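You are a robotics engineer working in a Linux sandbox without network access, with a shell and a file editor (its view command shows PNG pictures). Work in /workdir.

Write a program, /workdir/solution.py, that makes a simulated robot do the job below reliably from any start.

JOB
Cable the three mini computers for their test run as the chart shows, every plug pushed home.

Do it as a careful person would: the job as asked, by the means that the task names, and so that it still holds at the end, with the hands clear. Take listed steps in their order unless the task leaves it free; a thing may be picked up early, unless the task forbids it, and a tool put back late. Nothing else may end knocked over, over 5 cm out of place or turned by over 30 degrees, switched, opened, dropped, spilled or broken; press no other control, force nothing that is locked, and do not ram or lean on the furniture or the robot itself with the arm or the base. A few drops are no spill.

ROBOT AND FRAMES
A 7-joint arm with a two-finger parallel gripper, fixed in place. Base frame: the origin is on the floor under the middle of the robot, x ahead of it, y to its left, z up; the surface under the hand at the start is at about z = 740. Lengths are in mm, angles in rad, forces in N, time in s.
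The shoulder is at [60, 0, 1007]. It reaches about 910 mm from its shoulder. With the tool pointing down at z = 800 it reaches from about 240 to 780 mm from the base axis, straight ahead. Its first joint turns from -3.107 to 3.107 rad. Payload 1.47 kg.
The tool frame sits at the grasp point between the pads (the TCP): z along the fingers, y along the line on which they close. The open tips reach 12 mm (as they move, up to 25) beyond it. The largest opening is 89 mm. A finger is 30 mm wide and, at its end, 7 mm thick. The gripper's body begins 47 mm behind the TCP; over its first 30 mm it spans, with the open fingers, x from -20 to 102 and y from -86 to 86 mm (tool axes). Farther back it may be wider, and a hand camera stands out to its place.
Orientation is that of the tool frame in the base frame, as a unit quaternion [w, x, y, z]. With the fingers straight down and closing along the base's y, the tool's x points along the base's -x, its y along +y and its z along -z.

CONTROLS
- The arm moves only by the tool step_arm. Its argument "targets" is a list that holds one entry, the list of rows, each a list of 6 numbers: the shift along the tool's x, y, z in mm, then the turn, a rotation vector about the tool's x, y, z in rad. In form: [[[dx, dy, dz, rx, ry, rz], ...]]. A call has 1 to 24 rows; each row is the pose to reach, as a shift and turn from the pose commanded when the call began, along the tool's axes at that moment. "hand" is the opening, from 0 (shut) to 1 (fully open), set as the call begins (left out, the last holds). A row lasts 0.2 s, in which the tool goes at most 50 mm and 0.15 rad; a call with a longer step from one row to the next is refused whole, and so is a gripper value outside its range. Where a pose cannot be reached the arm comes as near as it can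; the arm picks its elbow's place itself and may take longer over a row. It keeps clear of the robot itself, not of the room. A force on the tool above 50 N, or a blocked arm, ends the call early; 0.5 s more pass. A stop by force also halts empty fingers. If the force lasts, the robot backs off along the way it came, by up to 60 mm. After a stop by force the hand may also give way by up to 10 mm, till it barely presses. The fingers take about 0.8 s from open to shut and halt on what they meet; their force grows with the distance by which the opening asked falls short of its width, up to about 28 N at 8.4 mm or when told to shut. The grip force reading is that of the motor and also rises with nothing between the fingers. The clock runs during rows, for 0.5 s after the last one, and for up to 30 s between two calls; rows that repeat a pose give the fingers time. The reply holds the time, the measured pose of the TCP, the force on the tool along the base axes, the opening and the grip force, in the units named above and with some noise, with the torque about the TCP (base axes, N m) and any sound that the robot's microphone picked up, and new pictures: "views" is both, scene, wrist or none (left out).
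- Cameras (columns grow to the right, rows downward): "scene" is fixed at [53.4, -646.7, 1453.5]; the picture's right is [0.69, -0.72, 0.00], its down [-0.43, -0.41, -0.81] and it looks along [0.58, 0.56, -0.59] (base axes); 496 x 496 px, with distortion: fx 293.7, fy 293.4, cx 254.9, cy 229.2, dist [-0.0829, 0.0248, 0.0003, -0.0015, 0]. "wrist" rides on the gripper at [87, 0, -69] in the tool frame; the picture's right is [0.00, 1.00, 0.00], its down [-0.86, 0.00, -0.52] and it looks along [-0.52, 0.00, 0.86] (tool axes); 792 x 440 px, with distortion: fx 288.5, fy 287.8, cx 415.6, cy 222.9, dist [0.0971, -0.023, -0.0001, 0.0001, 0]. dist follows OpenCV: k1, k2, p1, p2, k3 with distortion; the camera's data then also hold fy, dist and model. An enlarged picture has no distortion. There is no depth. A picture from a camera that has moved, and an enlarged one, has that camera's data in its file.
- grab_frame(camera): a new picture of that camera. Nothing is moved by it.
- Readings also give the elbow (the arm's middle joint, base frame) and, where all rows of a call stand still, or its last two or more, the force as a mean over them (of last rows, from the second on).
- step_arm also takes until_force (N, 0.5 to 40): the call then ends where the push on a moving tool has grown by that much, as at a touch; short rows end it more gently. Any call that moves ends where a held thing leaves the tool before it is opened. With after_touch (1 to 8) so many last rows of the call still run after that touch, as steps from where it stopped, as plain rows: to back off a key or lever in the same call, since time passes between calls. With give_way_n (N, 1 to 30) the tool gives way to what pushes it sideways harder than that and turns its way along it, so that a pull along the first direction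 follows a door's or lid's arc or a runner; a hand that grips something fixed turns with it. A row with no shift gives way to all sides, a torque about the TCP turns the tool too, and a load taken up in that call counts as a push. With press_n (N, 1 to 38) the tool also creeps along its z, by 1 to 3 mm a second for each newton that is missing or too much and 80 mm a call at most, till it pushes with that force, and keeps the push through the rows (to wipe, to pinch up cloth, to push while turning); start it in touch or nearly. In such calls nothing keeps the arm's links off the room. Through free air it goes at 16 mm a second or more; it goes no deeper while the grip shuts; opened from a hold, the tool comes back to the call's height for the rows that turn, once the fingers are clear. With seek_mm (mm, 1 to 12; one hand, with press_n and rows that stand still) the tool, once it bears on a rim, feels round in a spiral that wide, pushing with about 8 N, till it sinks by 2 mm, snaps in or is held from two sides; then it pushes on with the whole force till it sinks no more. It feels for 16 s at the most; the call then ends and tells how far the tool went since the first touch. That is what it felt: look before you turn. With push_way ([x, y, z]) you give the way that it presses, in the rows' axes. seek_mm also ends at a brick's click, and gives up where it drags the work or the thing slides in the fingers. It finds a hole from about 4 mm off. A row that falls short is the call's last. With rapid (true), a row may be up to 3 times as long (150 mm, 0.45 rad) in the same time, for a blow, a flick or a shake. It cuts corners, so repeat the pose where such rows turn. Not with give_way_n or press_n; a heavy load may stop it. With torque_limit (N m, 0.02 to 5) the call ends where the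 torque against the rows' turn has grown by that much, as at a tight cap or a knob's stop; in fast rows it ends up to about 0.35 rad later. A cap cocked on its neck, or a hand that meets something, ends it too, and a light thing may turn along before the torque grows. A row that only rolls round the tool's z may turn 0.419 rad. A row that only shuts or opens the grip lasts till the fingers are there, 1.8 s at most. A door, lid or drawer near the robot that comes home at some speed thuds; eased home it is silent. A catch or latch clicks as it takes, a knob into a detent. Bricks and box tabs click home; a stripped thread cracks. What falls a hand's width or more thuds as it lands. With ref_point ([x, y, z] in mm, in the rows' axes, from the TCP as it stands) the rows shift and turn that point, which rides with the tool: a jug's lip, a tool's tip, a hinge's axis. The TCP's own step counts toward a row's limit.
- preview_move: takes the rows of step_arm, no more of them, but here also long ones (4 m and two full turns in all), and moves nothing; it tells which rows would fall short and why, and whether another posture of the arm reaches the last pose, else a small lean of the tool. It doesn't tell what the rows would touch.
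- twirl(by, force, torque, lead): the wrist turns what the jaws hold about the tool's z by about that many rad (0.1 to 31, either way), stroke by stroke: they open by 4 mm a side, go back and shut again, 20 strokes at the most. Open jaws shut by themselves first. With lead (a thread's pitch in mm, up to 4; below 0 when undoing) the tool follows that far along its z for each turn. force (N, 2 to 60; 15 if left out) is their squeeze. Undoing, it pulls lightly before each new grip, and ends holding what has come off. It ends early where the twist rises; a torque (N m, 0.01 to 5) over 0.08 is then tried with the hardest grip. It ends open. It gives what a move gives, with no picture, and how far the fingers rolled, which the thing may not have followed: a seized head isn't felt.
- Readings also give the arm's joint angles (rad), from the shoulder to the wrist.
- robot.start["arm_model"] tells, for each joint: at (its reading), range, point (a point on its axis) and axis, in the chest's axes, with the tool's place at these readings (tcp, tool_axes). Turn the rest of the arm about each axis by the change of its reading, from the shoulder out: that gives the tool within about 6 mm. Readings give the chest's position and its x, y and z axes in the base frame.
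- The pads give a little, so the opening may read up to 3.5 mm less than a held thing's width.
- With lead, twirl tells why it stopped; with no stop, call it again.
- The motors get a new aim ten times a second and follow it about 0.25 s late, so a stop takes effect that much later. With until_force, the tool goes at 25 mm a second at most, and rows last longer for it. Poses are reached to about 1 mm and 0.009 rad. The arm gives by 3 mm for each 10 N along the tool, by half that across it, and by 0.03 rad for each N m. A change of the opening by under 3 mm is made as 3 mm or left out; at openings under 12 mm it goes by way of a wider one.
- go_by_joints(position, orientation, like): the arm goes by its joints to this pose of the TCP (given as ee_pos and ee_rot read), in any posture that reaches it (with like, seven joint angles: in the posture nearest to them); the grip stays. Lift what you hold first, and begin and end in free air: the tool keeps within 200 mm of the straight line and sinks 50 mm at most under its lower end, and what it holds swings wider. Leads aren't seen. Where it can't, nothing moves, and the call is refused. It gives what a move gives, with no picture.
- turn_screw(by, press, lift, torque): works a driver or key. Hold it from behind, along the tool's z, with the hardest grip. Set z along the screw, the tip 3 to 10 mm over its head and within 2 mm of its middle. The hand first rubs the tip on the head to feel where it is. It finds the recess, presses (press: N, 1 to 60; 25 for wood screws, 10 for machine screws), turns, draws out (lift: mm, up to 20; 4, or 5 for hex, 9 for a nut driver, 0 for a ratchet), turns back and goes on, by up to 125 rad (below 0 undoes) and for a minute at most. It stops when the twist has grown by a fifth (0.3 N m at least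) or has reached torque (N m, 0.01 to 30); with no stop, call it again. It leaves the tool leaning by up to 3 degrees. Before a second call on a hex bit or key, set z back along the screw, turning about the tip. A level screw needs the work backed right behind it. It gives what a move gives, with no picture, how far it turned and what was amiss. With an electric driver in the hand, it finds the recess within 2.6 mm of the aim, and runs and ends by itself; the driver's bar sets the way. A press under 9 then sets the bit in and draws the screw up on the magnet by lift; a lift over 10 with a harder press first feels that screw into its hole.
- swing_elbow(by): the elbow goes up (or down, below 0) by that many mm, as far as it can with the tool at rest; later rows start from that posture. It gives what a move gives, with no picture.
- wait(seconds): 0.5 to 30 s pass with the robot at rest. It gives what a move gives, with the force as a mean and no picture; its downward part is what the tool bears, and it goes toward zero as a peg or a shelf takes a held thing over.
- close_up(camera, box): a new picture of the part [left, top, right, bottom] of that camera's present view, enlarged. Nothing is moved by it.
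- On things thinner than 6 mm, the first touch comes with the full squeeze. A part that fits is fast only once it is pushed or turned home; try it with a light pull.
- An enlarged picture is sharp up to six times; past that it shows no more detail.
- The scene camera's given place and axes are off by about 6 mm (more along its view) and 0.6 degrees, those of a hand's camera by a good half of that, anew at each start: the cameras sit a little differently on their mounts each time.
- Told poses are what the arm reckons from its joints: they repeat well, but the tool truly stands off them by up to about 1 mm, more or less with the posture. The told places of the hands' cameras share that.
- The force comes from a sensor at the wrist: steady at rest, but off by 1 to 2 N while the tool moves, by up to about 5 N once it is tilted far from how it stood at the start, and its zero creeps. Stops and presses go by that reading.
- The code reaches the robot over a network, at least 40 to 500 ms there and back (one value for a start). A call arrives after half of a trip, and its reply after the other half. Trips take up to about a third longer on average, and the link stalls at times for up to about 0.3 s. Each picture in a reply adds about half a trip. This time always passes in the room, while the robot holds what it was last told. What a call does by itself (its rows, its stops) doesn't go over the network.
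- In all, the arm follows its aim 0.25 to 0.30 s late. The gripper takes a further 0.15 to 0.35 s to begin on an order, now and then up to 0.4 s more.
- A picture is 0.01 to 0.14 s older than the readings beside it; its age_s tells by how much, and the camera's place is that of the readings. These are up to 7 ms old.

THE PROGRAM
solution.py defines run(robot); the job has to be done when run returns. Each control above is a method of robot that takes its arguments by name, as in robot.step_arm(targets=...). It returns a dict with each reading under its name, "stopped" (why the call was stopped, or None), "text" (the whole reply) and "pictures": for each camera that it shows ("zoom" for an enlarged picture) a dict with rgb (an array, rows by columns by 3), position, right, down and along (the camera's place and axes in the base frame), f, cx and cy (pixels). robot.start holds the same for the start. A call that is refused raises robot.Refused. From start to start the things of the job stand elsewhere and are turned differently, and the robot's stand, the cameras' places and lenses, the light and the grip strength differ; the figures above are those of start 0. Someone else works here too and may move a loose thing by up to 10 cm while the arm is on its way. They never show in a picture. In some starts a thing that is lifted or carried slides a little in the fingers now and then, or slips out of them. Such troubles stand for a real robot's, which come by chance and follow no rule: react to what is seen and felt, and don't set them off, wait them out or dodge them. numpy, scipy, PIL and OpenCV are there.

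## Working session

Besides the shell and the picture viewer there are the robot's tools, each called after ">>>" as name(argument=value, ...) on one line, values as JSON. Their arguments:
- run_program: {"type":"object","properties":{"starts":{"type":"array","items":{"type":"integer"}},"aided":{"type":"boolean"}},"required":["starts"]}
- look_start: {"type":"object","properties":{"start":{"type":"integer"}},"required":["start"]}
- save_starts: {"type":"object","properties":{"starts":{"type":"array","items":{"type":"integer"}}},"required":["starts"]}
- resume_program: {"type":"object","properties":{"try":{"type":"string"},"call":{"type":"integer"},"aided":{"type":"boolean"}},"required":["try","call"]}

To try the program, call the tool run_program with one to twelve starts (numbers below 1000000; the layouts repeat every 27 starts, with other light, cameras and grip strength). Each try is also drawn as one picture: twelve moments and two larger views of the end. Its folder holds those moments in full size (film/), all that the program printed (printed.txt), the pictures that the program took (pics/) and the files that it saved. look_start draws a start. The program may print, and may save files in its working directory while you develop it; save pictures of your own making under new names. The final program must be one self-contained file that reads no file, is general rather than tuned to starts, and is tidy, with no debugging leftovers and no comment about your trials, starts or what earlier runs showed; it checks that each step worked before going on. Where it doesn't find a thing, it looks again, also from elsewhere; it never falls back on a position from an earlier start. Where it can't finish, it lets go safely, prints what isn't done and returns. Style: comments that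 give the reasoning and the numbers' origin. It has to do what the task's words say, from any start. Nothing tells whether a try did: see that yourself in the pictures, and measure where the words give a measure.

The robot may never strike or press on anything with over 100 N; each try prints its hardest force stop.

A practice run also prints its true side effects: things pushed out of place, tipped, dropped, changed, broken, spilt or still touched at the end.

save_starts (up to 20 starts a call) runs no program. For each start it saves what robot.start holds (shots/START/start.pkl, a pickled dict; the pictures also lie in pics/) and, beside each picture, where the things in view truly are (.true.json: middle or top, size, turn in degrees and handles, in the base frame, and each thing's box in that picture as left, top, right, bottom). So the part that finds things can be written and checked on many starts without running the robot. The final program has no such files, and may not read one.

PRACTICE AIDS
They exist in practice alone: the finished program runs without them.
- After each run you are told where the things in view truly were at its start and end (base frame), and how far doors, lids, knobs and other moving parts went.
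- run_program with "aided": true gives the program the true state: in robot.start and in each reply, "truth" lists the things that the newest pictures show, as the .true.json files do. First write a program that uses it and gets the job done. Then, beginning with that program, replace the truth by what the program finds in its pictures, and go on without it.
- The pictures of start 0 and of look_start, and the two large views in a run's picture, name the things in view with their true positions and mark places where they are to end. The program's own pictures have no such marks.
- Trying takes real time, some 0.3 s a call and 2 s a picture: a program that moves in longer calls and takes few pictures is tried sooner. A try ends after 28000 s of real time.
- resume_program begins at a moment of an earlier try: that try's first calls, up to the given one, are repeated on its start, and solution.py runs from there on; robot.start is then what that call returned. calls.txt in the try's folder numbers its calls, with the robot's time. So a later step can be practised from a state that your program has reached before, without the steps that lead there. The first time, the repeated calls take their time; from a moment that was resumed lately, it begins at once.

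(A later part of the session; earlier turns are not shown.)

View /workdir/my/w.png

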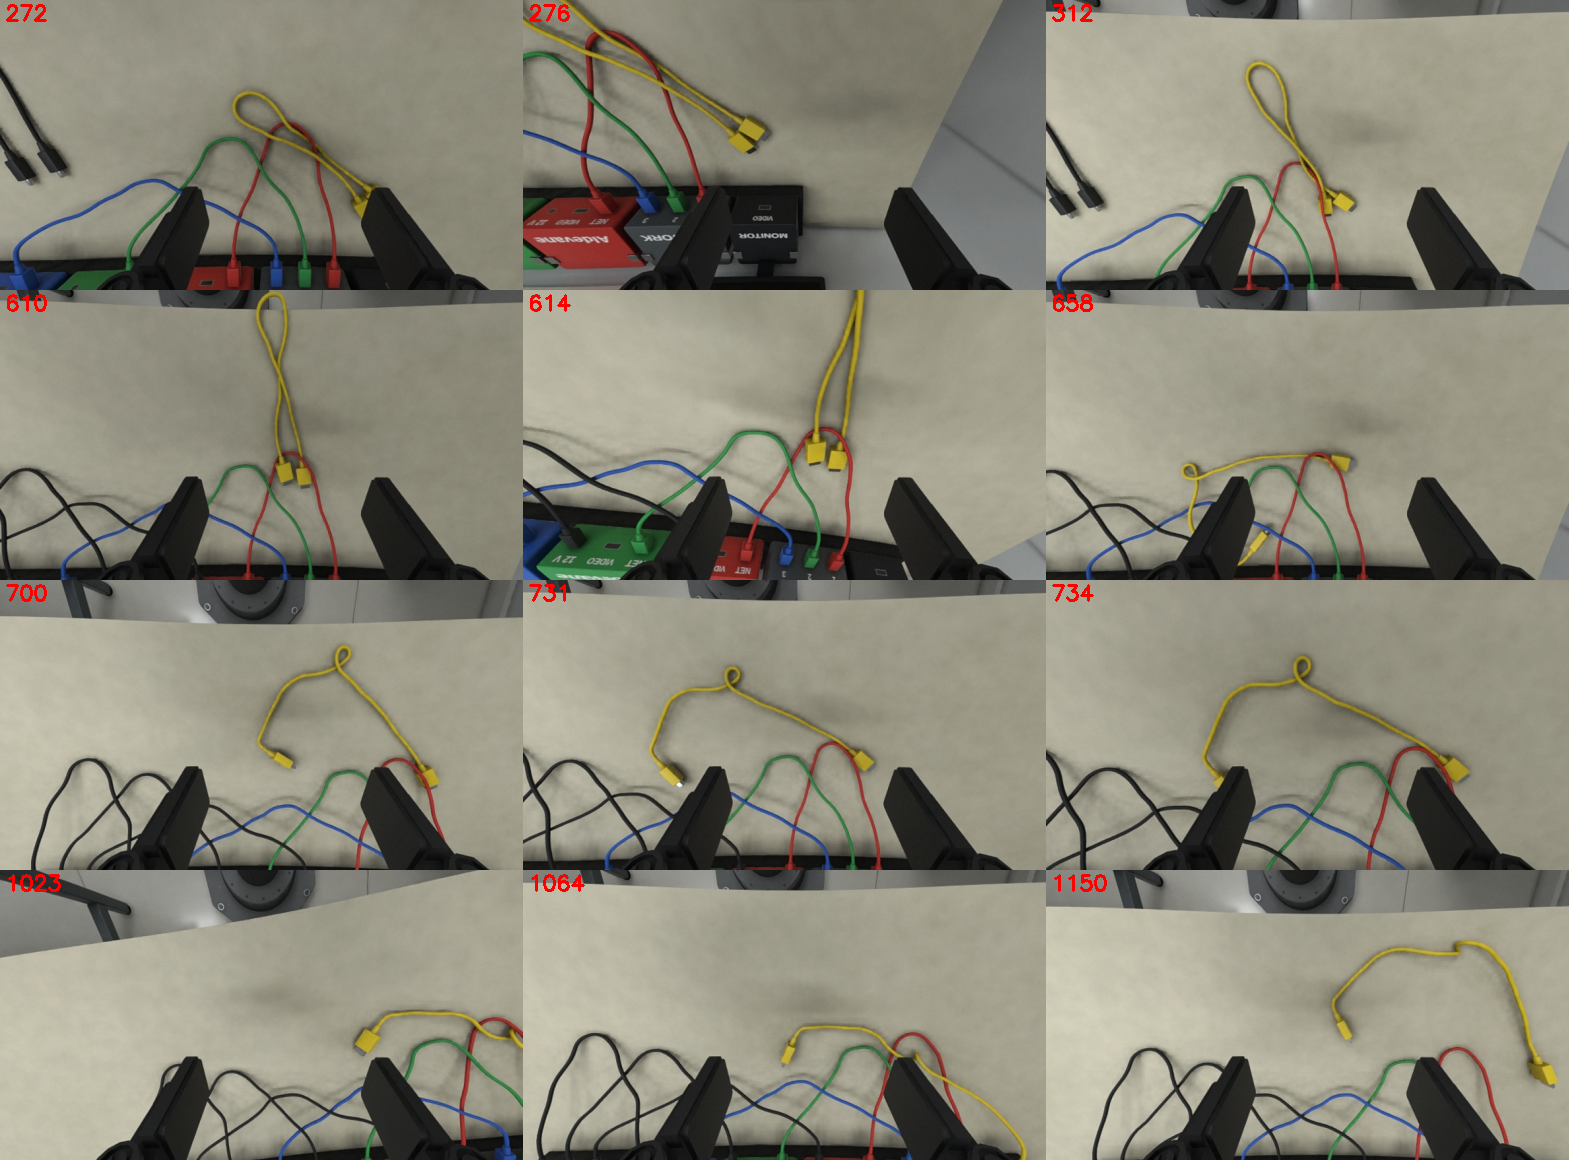

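```bash
cd /workdir/my; ls; wc -l src/*; cmp ../solution.py final_v17.py && echo same
```

```text
a.png
b.png
base.py
build.sh
cal1.py
cal7.pkl
calchk.py
calchk2.py
calchk3.py
cam.py
cov.py
debug.py
drift.py
e1.py
ed.py
ev.py
exp1.py
exp2.py
exp3.py
exp4.py
fin.py
final_v13.py
final_v17.py
fitdata.pkl
fitdata.py
hub.py
ins.py
kin.py
lab1.py
lab2.py
lay.py
lsp.py
mkexp.sh
mkres.py
mont.py
mp.py
off.py
p1.py
p2.py
p3.py
p4.py
p5.py
p6.py
pic.py
picks.py
prep7.py
pulls.py
rect.py
rect7.py
scene_m0.png
scene_m1.png
show7.py
snaps.py
src
src_v1
src_v10
src_v12
src_v13
src_v14
src_v15
src_v16
src_v17
src_v2
src_v3
src_v7
src_v8
src_v9
st.py
stiff.pkl
stiff.py
streaks.py
t.py
t10.py
t11.py
t12.py
t13.py
t14.py
t15.py
t16.py
t17.py
t18.py
t19.py
t2.py
t20.py
t3.py
t4.py
t5.py
t6.py
t7.py
t8.py
t9.py
tops.py
tr.py
w.png
w1.png
wall.py
wrist_m0.png
wrist_m1.png
wrist_m2.png
wrist_m3.png
  152 src/a_head.py
  124 src/b_view.py
  151 src/c_rail.py
  277 src/d_scene.py
  166 src/e_arm.py
   82 src/f_grasp.py
  822 src/g_job.py
 1774 total
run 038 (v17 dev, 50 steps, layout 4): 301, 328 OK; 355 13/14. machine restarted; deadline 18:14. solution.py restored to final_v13
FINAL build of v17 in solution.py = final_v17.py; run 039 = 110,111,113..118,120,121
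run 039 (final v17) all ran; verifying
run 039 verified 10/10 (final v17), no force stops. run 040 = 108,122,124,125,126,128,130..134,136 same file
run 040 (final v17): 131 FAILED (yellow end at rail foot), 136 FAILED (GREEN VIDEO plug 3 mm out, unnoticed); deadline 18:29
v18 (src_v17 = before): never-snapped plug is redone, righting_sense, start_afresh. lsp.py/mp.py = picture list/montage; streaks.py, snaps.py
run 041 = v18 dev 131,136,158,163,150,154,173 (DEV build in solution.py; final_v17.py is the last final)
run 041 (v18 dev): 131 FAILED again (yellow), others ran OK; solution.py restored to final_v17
same
```

```bash
cd /workdir/my; cat src/g_job.py
```

```text
# ---------------------------------------------------------------- the job

CARRY = 85.0         # height of a carried plug above the bench: over the boxes and the arched cords
EYE = 228.0          # height of the camera for a survey: the open fingers pass 50 mm over the boxes
COLUMNS = np.array([360, 215, 70])      # of a survey of the whole bench, to each side of the green computer
TUG = 11.0           # N; twice what it takes to slide a cord through a tangle
STEPS = 70           # fourteen plugs, and four more tries for each
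PATIENCE = 7         # fruitless steps after which picks, pulls and searches have each had their turn
EASY = 4.0           # a grasp that costs more has something under a finger
LOST = 25.0          # a trace that costs more has left its cord: that is 125 mm over bare bench
TILTS = (0.08, 0.16, 0.24, 0.32, 0.4)    # forward: that adds reach, and keeps the hand off the boxes
AXIS = np.array([0, 0, 1.2])     # a socket's axis, from the middle of its mouth as the camera sees it

Lead = namedtuple("Lead", "colour ends path")    # the left end first; the path runs from it
Held = namedtuple("Held", "plug centre tilt flipped")    # its centre in the tool's axes; the tool's tilt against it
Option = namedtuple("Option", "cost plug socket side grasp")


def distance(a, b):
    return np.linalg.norm(a.centre - b.centre)


def pose_for(held, centre, yaw, roll=0.0):
    """The tool's pose that holds the plug level at centre."""
    tool = frame(yaw, 0, roll) @ tool_frame(0, held.tilt, flipped=held.flipped)
    return centre - tool @ held.centre, tool


def righting_sense(lead, plug):
    """Which way a plug on its side must roll so that its lead comes to lie uncrossed, the left half on the left."""
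    area = np.cross(lead.path, np.roll(lead.path, -1, axis=0)).sum(0)      # upward once it lies so
    return 1 if area @ frame(plug.yaw)[:, 1] > 0 else -1


class Job:
    def __init__(self, robot):
        self.arm = Arm(robot)
        self.rail = None
        self.plugged = {}         # socket's name: the plug in it
        self.leads = []           # the leads that still have a loose end, as last seen
        self.tried = defaultdict(list)    # for each link, its fruitless steps since the last success
        self.used = []            # where the fingers have taken hold or missed since the last success
        self.doubtful = set()     # sockets whose plugs may not be home
        self.sure = set()         # and those whose plugs have been heard or felt to be home
        self.undone = Counter()   # how often each link has had a plug drawn out again
        self.woven = set()        # links whose leads are woven into each other
        self.stirred = False      # a tangled lead has been moved, and its neighbours with it
        self.surveys = 0

    # ------------------------------------------------------------ looking

    def look_from(self, x, y, height=EYE, tilts=(-0.25, -0.1, 0.05, 0.2, 0.35), retreat=230):
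        """A picture from above this spot.  Out of reach, the hand tilts forward and retreats to keep it in view."""
        arm, green = self.arm, self.rail.state[1]
        for tilt in tilts:
            eye = np.array([max(x - retreat * (tilt - tilts[0]), self.rail.face(y) - 350),
                            np.clip(y, green - 420, green + 420), self.rail.bench + height])
            yaw = arm.side * max(arm.side * np.arctan2(eye[1], eye[0] + 70) + 0.2, 0)    # off the wrist's stop
            tool = tool_frame(yaw, tilt)
            tcp = eye - tool @ CAMERA_SEAT
            if arm.posture(tcp, tool, arm.side) is not None:
                break
        return arm.look(tcp, tool)

    def turn_to(self, y):
        """Ready the wrist for looking at the bench around y."""
        self.arm.take_side(self.arm.side if y * self.arm.side < 80 else -self.arm.side)

    def look_along(self, offsets):
        """Two staggered rows of pictures, at these distances from the green computer."""
        face, green = self.rail.state[:2]
        jitter = 25 * (self.surveys % 3 - 1)
        spots = [((face - 130, green + y + 30 + jitter), (face - 335, green + y - 30 + jitter)) for y in offsets]
        return [self.look_from(*spot) for k, pair in enumerate(spots) for spot in pair[::(-1) ** k]]

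    def look_at_sockets(self):
        """The boxes from five sides and 230 mm off, for the calibration."""
        side = self.arm.side
        target = self.rail.state[:3] + (0, 200 if side < 0 else -130, 0)
        views = []
        for yaw, tilt, roll in ((0, 0.5, 0), (0.7 * side, 0.3, 0), (0, 0, 0), (0, 0.3, 0.4), (0, 0.3, -0.4)):
            tool = tool_frame(yaw, tilt, roll)
            views.append(self.arm.look(target - tool @ (CAMERA_SEAT + 230 * np.array([-0.45, 0, 0.89])), tool))
        return views

    def prepare(self):
        """Find the rail, calibrate arm and camera on its sockets, and find the leads."""
        arm = self.arm
        for x, y in ((380, 0), (340, -60), (420, 60), (400, -130)):
            arm.model.errors[:] = 0
            arm.take_side(arm.side, anew=True)
            self.rail = Rail.find(arm.look(np.array([x, y, 1000.0]), tool_frame(0, 0.6)), 740.0)
            if self.rail is None:
                continue
            sockets, bench = [], []
            for first in (True, False):
                if not first:
                    arm.take_side(-arm.side)
                sockets += self.look_at_sockets()
                bench += self.look_along(-arm.side * COLUMNS)
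            if self.rail.calibrate(sockets + bench, arm.model):
                arm.note(arm.reply)
                self.take_stock(bench, COLOURS)
                self.find_weaves()
                return True
        return False

    def take_stock(self, views, colours, middle=None):
        """Carve the scene, all of it or the part around middle, and bring the leads up to date."""
        face, green = self.rail.state[:2]
        right, left = (green - 520, green + 540) if middle is None else (middle - 280, middle + 280)
        views = [view if view.labels is not None else view.label(self.rail) for view in views]
        scene = Scene(views, self.rail, (face - Rail.DEPTH, right), (face + 40, left))
        found = []
        for colour in colours:
            leads = self.pair_up(scene, colour)
            earlier = [lead for lead in self.leads if lead.colour == colour]
            for lead in leads[:len(earlier)]:
                earlier.remove(min(earlier, key=lambda old: self.change(old, lead.ends)))
            earlier = earlier[:len(self.open_links(colour)) - len(leads)]
            self.leads = [lead for lead in self.leads if lead.colour != colour] + leads + earlier
            found += leads
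        return scene, found

    @staticmethod
    def change(lead, ends):
        """How unlike the lead's last places these two plugs lie: from 0 to about 10."""
        return min(sum(min(distance(a, b) / 12, 4.5) + distance(a, b) / 300 for a, b in zip(lead.ends, order))
                   for order in (ends, ends[::-1]))

    def loose_plugs(self, scene, colour):
        """At the bench's edge the floor can pass for a poor likeness of a black plug."""
        return [plug for plug in scene.find_plugs(colour) if (plug.score > 0.45 or self.depth(plug.centre) < 360)
                and all(distance(plug, seated) > 16 for seated in self.plugged.values())]

    def pair_up(self, scene, colour):
        """Which plugs belong to one lead: by its cord, and by where its ends lay before."""
        links = self.open_links(colour)
        if not links:
            return []
        plugs = [self.plugged[name] for link in links for name in link[1:] if name in self.plugged]
        plugs += self.loose_plugs(scene, colour)[:2 * len(links) + 2]
        # With all of them in sight they must pair up; otherwise a pair has to prove itself.
        worth = 100 if len(plugs) >= 2 * len(links) else LOST + 4
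        pairs = []
        for i, a in enumerate(plugs[:-1]):
            for b, (cost, path) in zip(plugs[i + 1:], scene.trace(a, plugs[i + 1:])):
                folded = 2 + min(abs(distance(a, b) - 42) / 8 + abs(wrap(a.yaw - b.yaw)) / 0.25, 8)
                prior = min([folded] + [self.change(lead, (a, b)) for lead in self.leads if lead.colour == colour])
                if bool(a.socket) != bool(b.socket):
                    # A plug that still lies where another lead ended belongs to that lead.
                    prior += 12 * any(distance(b, end) < 8 for lead in self.leads if a not in lead.ends
                                      and lead.colour == colour for end in lead.ends)
                if cost > LOST:
                    cost, path = LOST, np.array([a.tail, b.tail])
                # Left is as the plugs point while the lead is folded, and along the rail once it is spread.
                ends, across = (a, b), np.cross((0, 0, 1), a.axes[:, 0] + b.axes[:, 0]) + (0, distance(a, b) / 100, 0)
                if (a.centre - b.centre) @ across < 0:
                    ends, path = (b, a), path[::-1]
                if not (a.socket and b.socket):
                    pairs.append((cost + prior - 8 * (a.score + b.score - 1.7) - worth, Lead(colour, ends, path)))
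        choices = (choice for count in range(len(links) + 1) for choice in itertools.combinations(pairs, count)
                   if len({plug for _, lead in choice for plug in lead.ends}) == 2 * count)
        return [lead for _, lead in min(choices, key=lambda choice: sum(cost for cost, _ in choice))]

    def survey(self, link, lead):
        """Look closely at where the lead was: (scene, the lead as it lies now or None)."""
        views, scene = [], None
        for attempt in range(3):
            x, y, _ = np.mean([plug.centre for plug in lead.ends if not plug.socket], 0)
            face = self.rail.face(y)
            x = min(x, face - 95)       # any nearer, the wrist would come close to the wall
            self.surveys += 1
            self.turn_to(y)
            # No two views share a row or a column, or parallel cords would leave ghosts between them.
            spread = (-1) ** self.surveys * (1 + 0.25 * attempt)
            spots = [(x - 15, -55, EYE), (x - 150, -125, 250), (face - 310, -50, 270),
                     (face - 335, 110, 270), (x - 130, 15, EYE), (x - 60, 95, EYE)]
            # The lead may have been moved meanwhile, so old pictures are a last resort.
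            views = views * (attempt == 2) + [self.look_from(at, y + spread * dy, height) for at, dy, height in spots]
            scene, found = self.take_stock(views, [link.colour], y)
            found = [new for new in found if self.serves(new, link)]
            if found:
                new = min(found, key=lambda new: self.change(lead, new.ends))
                loose = [plug for plug in new.ends if not plug.socket]
                clear = all(plug.score > 0.55 and abs(plug.centre[1] - y) < 130 for plug in loose)
                # Among like leads a begun one must be traced, and another should be the one that was meant.
                alone, begun = len(self.open_links(link.colour)) == 1, len(loose) == 1
                meant = alone or begun or (attempt > 0 and link not in self.woven) or self.change(lead, new.ends) < 4
                if attempt == 2 or (clear and meant and (alone or not begun or len(new.path) > 2)):
                    return scene, new
                lead = new if meant else lead
        return scene, None

    def survey_all(self):
        self.surveys += 1
        self.stirred = False
        views = []
        for side in (self.arm.side, -self.arm.side):
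            self.arm.take_side(side)
            views += self.look_along(-side * COLUMNS)
        return self.take_stock(views, COLOURS)

    def inspect(self):
        """Look down on the seated plugs, and doubt those whose rear ends are not where they belong."""
        views = []
        for side in (self.arm.side, -self.arm.side):
            self.arm.take_side(side)
            for y in self.rail.state[1] + 45 - side * np.array([305, 220, 130, 45]):
                views.append(self.look_from(self.rail.face(y) - 80, y, EYE, (0.05, 0.2, 0.35), 0).label(self.rail))
        out = np.array([0, 1, 2.5, 4, 6, 8, 10])
        for name, link in LINK_OF.items():
            plug = self.home(name, link.colour)
            near = sorted(views, key=lambda view: abs(view.position[1] - plug.centre[1]))[:2]
            centres = plug.centre + AXIS / 2 - np.outer(out, plug.axes[:, 0])
            likeness = np.array([Plug(plug.colour, centre, plug.axes).likeness(near) for centre in centres])
            if name not in self.plugged and likeness.max() > 0.6:      # a plug has stuck there unnoticed
                ends = [end for lead in self.leads if self.serves(lead, link) for end in lead.ends if not end.socket]
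                self.seat(plug, min(ends, key=lambda end: distance(end, plug), default=None))
                self.doubtful.add(name)
            elif name in self.plugged:
                # Cords may hide a plug, so one that was sure has to look like an empty socket, which scores -1.3.
                if likeness[out < 2].max() < (-0.9 if name in self.sure else max(likeness[out > 2].max(), 0.35)):
                    self.doubtful.add(name)

    def seat(self, plug, loose):
        """Note that the loose end of a lead is now this plug in its socket."""
        self.plugged[plug.socket] = plug
        leads = [lead._replace(ends=tuple(plug if end is loose else end for end in lead.ends)) for lead in self.leads]
        self.leads = [lead for lead in leads if not all(end.socket for end in lead.ends)]

    def unseat(self, plug):
        """Note that this plug is a loose end again."""
        link = LINK_OF[plug.socket]
        if link in self.finished_links():
            ends = self.plugged[link.left], self.plugged[link.right]
            self.leads.append(Lead(link.colour, ends, np.array([end.tail for end in ends])))
        del self.plugged[plug.socket]
        self.sure.discard(plug.socket)
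        self.undone[link] += 1
        plug.socket = None

    # ------------------------------------------------------------ planning

    def depth(self, points):
        """How far in front of the rail."""
        return self.rail.face(points[..., 1]) - points[..., 0]

    def finished_links(self):
        return [link for link in CHART if link.left in self.plugged and link.right in self.plugged]

    def open_links(self, colour=None):
        return [link for link in CHART if colour in (None, link.colour) and link not in self.finished_links()]

    def begun_links(self):
        return [link for link in CHART if (link.left in self.plugged) != (link.right in self.plugged)]

    def serves(self, lead, link):
        return lead.colour == link.colour and (
            {plug.socket for plug in lead.ends if plug.socket} == {name for name in link[1:] if name in self.plugged})

    def home(self, name, colour):
        """The plug as it sits when it is home: its body flush with the box."""
< truncated lines 264-552 >
        arm = self.arm
        rest, beyond = arm.force, tcp + (0, np.copysign(25, tcp[1] - arm.tcp[1]), 0)     # to win some slack
        if arm.move(tcp, tool, guard=TOUCH):
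            return True
        arm.move(beyond, tool, guard=max(TUG - np.linalg.norm(arm.force - rest), 1))
        return (arm.tcp - tcp) @ (beyond - tcp) > 0 and arm.move(tcp, tool, guard=TOUCH)

    def insert(self, held, name):
        """Carry the plug to the socket and push it in.  False: it is still in the hand, or lost."""
        arm, home = self.arm, self.home(name, held.plug.colour)
        tcp, tool = pose_for(held, home.centre + AXIS, home.yaw)
        way = home.axes[:, 0]
        mouth = tcp - way * home.kind.nose
        front = mouth - way * 10      # room for a plug that has slid forward in the fingers
        above = front + (0, 0, CARRY - SOCKET_HEIGHT)
        if not (self.holds_squarely(home) and self.carry(above, tool) and self.holds_squarely(home)):
            return False
        if arm.move(front, tool, guard=TOUCH) and arm.settle(front, tool, TOUCH, 0.7) and self.holds_squarely(home):
            rest = arm.force
            arm.heard.discard("snap")
            inside = self.enter(mouth, tool, way, rest)
            snapped = inside and self.push_home(way, rest)
            arm.ease(rest)
            # A plug that has slid out of the fingers with its nose in the socket is most likely still there.
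            if (snapped or (inside and (arm.opening < 3 or self.is_caught(rest)))
                    or not arm.move(arm.tcp - way * ((arm.tcp - front) @ way), stride=2, guard=6)):
                home.snapped = "snap" in arm.heard
                self.seat(home, held.plug)
                (self.sure if snapped else self.doubtful).add(name)
                return True
        arm.move(above, guard=TOUCH)
        return False

    def face_socket(self, plug):
        """Ready the wrist for working on a seated plug; the least tilt at which the hand can."""
        side = max((self.arm.side, -self.arm.side), key=lambda side: len(self.tilts([plug], side)))
        self.arm.take_side(side, anew=True)
        return min(self.tilts([plug], side), default=TILTS[-1])

    def press_again(self, name):
        """Push a seated plug from behind, with the fingers astride its boot.  If it won't go home, lay it down."""
        arm, plug, link = self.arm, self.plugged[name], LINK_OF[name]
        tilt = self.face_socket(plug)
        way, tool = plug.axes[:, 0], tool_frame(plug.yaw, tilt)
        # The fingertips' front corners meet the body's rear face a little under its axis.
        flush = plug.centre + AXIS - (0, 0, 3) - way * BODY / 2 - tool @ (-FINGER, 0, TIP)
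        behind = flush - way * (plug.kind.nose + 3)
        arm.travel(behind + (0, 0, 50), tool, opening=28)
        if arm.move(behind, tool, stride=10, guard=TOUCH) and arm.settle(behind, tool, TOUCH, 0.7):
            arm.grip(9)       # the boot is 8.5 mm thick, the narrowest body 12
            rest = arm.force
            arm.heard.discard("snap")
            met = not arm.move(flush + way * 5, tool, stride=1.5, guard=3.5)
            snapped = met and self.push_home(way, rest)
            arm.ease(rest)
            plug.snapped |= "snap" in arm.heard
            # The pads let the fingers get 1 to 3 mm past the rear face of a plug that is home; or they slip off it.
            # One with a cord pinched round its nose feels much the same, but never snaps.
            past, *aside = (arm.tcp - flush) @ plug.axes
            felt = met and past > -1 and np.hypot(*aside) < 6 and (plug.snapped or self.undone[link] > 2)
            if not (snapped or felt):
                held = self.draw_out(plug, tilt)
                self.unseat(plug)
                self.tried[link].append("press")
                if held:
                    self.put_down(held, plug.centre - way * 70)
                return
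            self.sure.add(name)
        self.withdraw(20)

    def draw_out(self, plug, tilt):
        """From near by, take a seated plug by its body and pull it from its socket."""
        arm, grasp = self.arm, Grasp(6.5, (4, 4), tilt)
        tcp, tool = grasp.pose(plug, self.rail.bench)
        arm.grip(grasp.opening(plug))
        arm.move(tcp, tool, stride=3, guard=TOUCH)
        if arm.is_at(tcp, tool, 12):      # half the body is between the pads
            arm.grip(0)
            held = Held(plug, (plug.centre - arm.tcp) @ arm.tool, tilt, False)
            if self.holds(plug) and arm.move(arm.tcp - plug.axes[:, 0] * 30, stride=3, guard=39) and self.holds(plug):
                return held
        self.withdraw(grasp.opening(plug))
        return None

    def start_afresh(self, link, scene):
        """When the loose end of a begun lead can't be had, unplug the other and draw the lead into the open by it."""
        lead = next((lead for lead in self.leads if self.serves(lead, link)), None)
        if (lead is None or link not in self.begun_links() or link in self.woven
                or len(self.tried[link]) not in (PATIENCE, PATIENCE + 1) or self.undone[link] > 1):
            return False
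        plug = next(end for end in lead.ends if end.socket)
        tilt = self.face_socket(plug)
        tcp, tool = Grasp(6.5, (4, 4), tilt).pose(plug, self.rail.bench)
        self.arm.travel(tcp + (0, 0, 50), tool, opening=28)
        held = self.draw_out(plug, tilt)
        if held:
            self.unseat(plug)
            self.tried[link].clear()
            self.arm.heard.discard("pop")
            self.arm.move(self.arm.tcp + (0, 0, CARRY - SOCKET_HEIGHT), guard=TOUCH)
            # Beyond the arches, but with the folded lead's 190 mm still on the bench.
            spots = self.spots_near_hand(180, 220)
            self.put_down(held, spots[self.crowding(lead, [plug], scene, spots - plug.centre).argmin()])
        return True

    def handles(self, path, plug, scene, whole):
        """Where the fingers could take hold of a lead, in any posture: (cost, thing, grasp, side, mm from the plug)."""
        things = [(plug, 0, BACKS, GAPS, 0)] if plug.score > 0 and not whole else []      # no score: only a guess
        for k in range(3, len(path) - 3, 3):
            x, y, _ = path[k - 3] - path[k + 3]
            # A cord has no front.  It may lie lower than it seems, and the pads are long enough to reach below it.
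            cord = Plug(plug.colour, path[k], frame(np.arctan(y / (x or 1e-9))))
            cord.half, cord.dip = np.array([FINGER, CORD_RADIUS, CORD_RADIUS]), 15.0
            # One end follows the hand best from near by, and both from the middle.
            cost = 2 + 0.1 * abs(k - whole * len(path) / 2) + (path[k, 2] - self.rail.bench) / 25
            things.append((cord, cost, (0,), CORD_GAPS, 5 * k))
        for thing, cost, backs, gaps, length in things:
            cost += EASY * sum(np.linalg.norm((thing.centre - place)[:2]) < 20 for place in self.used)
            for side in (self.arm.side, -self.arm.side):
                tilts = self.tilts([thing], side)
                if tilts:
                    grasp = plan_grasp(thing, scene, self.fixed(), backs, gaps, tilts[::3], False)
                    if grasp.cost < (EASY if thing is plug else 2 * EASY):
                        yield cost + grasp.cost + 5 * grasp.shallow, thing, grasp, side, length
                    break

    def pull_out(self, link, lead, plug, scene):
        """Draw a plug that can't be taken to its socket from where it lies into the open, if need be by its cord."""
        arm, whole = self.arm, self.is_buried(link, lead, scene) and len(lead.path) > 2
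        plugs = lead.ends if whole else [plug]
        order = 1 if plug is lead.ends[0] else -1
        path = lead.path[::order] if len(lead.path) > 2 else scene.trace(plug, [None])[0][1]
        path = ndimage.uniform_filter1d(path, 3, axis=0, mode="nearest")
        lead = lead._replace(path=path[::order])
        away = np.pi + np.clip(plug.yaw, -1.2, 1.2) + np.linspace(-1.2, 1.2, 9)
        steps = np.concatenate([r * heading(away) for r in range(40, 141, 20)])
        crowding, pulls = self.crowding(lead, plugs, scene, steps), []
        for cost, thing, grasp, side, length in self.handles(path, plug, scene, whole):
            spots = thing.centre + steps
            # The hand has to get there: past the arches, over the bench, in reach, and within the cord's length.
            outmost = path[self.depth(path).argmax()] + steps if whole else spots
            excess = [self.depth(outmost) - Rail.DEPTH + 30, 260 - np.linalg.norm(spots[:, :2], axis=1)]
            excess += [np.linalg.norm(spots - end.tail, axis=1) + length + 15 - CORD_LENGTH[end.colour]
                       for end in lead.ends if end.socket]
            costs = cost + crowding + 12 * self.barred(lead, scene, thing.centre, steps)
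            costs += np.maximum(excess, 0).sum(0) / 8
            pulls.append((costs.min(), thing, grasp, side, steps[costs.argmin()]))
        if not pulls:
            return False
        _, thing, grasp, side, step = min(pulls, key=lambda pull: pull[0])
        self.used.append(thing.centre)
        arm.take_side(side)
        self.hover(thing, grasp)
        held = self.take(thing, grasp)
        if held and thing is plug:
            self.put_down(held, plug.centre + step)
        elif held:
            start = arm.tcp
            arm.move(start + (0, 0, 8), guard=TOUCH)
            if not arm.move(arm.tcp + step, guard=TOUCH):
                arm.move(arm.tcp - 12 * unit(step), guard=2 * TOUCH)
            for end in plugs:
                end.centre = end.centre + (arm.tcp - start) * (1, 1, 0)
            self.withdraw(16)
        return True

    def recover(self, link, scene):
        """A plug that can't be made out is still on its cord: follow that from the other end, and pull."""
        known = [self.plugged[name] for name in link[1:] if name in self.plugged]
        for done in self.finished_links():
            if done.colour == link.colour:
                cost, path = scene.trace(self.plugged[done.left], [self.plugged[done.right]])[0]
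                if cost < LOST:
                    scene.forget(path)
        for start in (known or self.loose_plugs(scene, link.colour))[:1]:
            path = scene.trace(start, [None])[0][1]
            along = path[-1] - path[max(len(path) - 4, 0)]
            lost = Plug(link.colour, path[-1] + unit(along) * (BODY / 2 + BOOT), frame(np.arctan2(along[1], along[0])))
            self.pull_out(link, Lead(link.colour, (start, lost), path), lost, scene)

    def advance(self, link, lead):
        """One step toward this link: plug an end in, or make that possible.  Returns what it did."""
        tried, last = self.tried[link], lead
        scene, lead = self.survey(link, last)
        hidden = lead is None
        if hidden:
            # If it still shows at its place from afar, it lies half hidden there.
            scene, found = self.survey_all()
            lead = next((new for new in found if self.serves(new, link) and self.change(last, new.ends) < 4), None)
        if lead is None:
            if self.start_afresh(link, scene):
                return "undo"
            if tried.count("search") % 3 == 1:
                self.inspect()
            elif tried.count("search") % 3 == 2:
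                self.recover(link, scene)
            return "search"
        others = [other.path for other in self.leads if other is not lead]
        self.stirred |= len(lead.path) < 3 or any(cKDTree(path).query(lead.path)[0].min() < 10 for path in others)
        option = self.best_option(link, lead, scene)
        hard = hidden or option is None or option.grasp.cost > EASY or self.is_buried(link, lead, scene)
        if (hard or tried[-1:] == ["pick"]) and self.start_afresh(link, scene):
            return "undo"
        # A plug that is hard to get at is pulled into the open; but what has not helped twice gives way to the other.
        if tried[-2:] == ["pick"] * 2 or (hard and tried[-2:] != ["pull"] * 2):
            plug = option.plug if option else next(plug for plug in lead.ends if not plug.socket)
            if self.pull_out(link, lead, plug, scene):
                return "pull"
        if option is None or option.grasp.cost > 5 * EASY:
            return "wait"
        plug = option.plug
        held = self.pick(option, scene, wary="pick" not in tried)
        if held and self.insert(held, option.socket):
            self.withdraw(plug.kind.width + 8)
            return "plug"
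        if held:
            # The cord has come along, so the plug stays about as far along the rail as it has got.
            spots = self.spots_near_hand(80, 280)
            costs = self.crowding(lead, [plug], scene, spots - plug.centre)
            if not self.holds_squarely(plug):      # a twisted cord would roll it again if it lay as before
                self.used.append(plug.centre)
                costs += 3 * (cKDTree(self.used).query(spots)[0] < 70)
            self.put_down(held, spots[costs.argmin()], righting_sense(lead, plug) * (-1) ** (tried.count("pick") // 2))
        return "pick"

    def work(self, steps):
        """Go on till all plugs are in and have been seen or felt to be home."""
        inspected = False
        for _ in range(steps):
            if self.doubtful:
                self.press_again(self.doubtful.pop())
            elif "pop" in self.arm.heard:
                self.arm.heard.discard("pop")
                self.sure.clear()
                self.inspect()
            elif not self.open_links():
                if inspected:
                    return
                self.inspect()
                inspected = True
            elif self.stirred and not self.begun_links():
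                self.survey_all()
            else:
                inspected = False
                link, lead = self.choose()
                if link is None:
                    self.survey_all()
                    continue
                self.tried[link].append(self.advance(link, lead))
                if self.tried[link][-1] == "plug":
                    self.tried[link].clear()
                    self.used.clear()
                elif len(self.tried[link]) % 4 == 0:     # it may be after the wrong thing
                    self.survey_all()


def run(robot):
    job = Job(robot)
    try:
        if job.prepare():
            job.work(STEPS)
    except robot.Refused as refusal:
        print(f"Stopped, because a move was refused: {refusal}")
        job.arm.grip(min(job.arm.opening + 10, FULLY_OPEN))
    job.arm.travel(np.array([380.0, job.arm.tcp[1] / 2, 1000.0]))
    for link in job.open_links():
        print(f"Not done: {link.left} to {link.right}")
    for name, plug in job.plugged.items():
        if name in job.doubtful or not plug.snapped:
            print(f"Not sure to be home: the plug in {name}")
```

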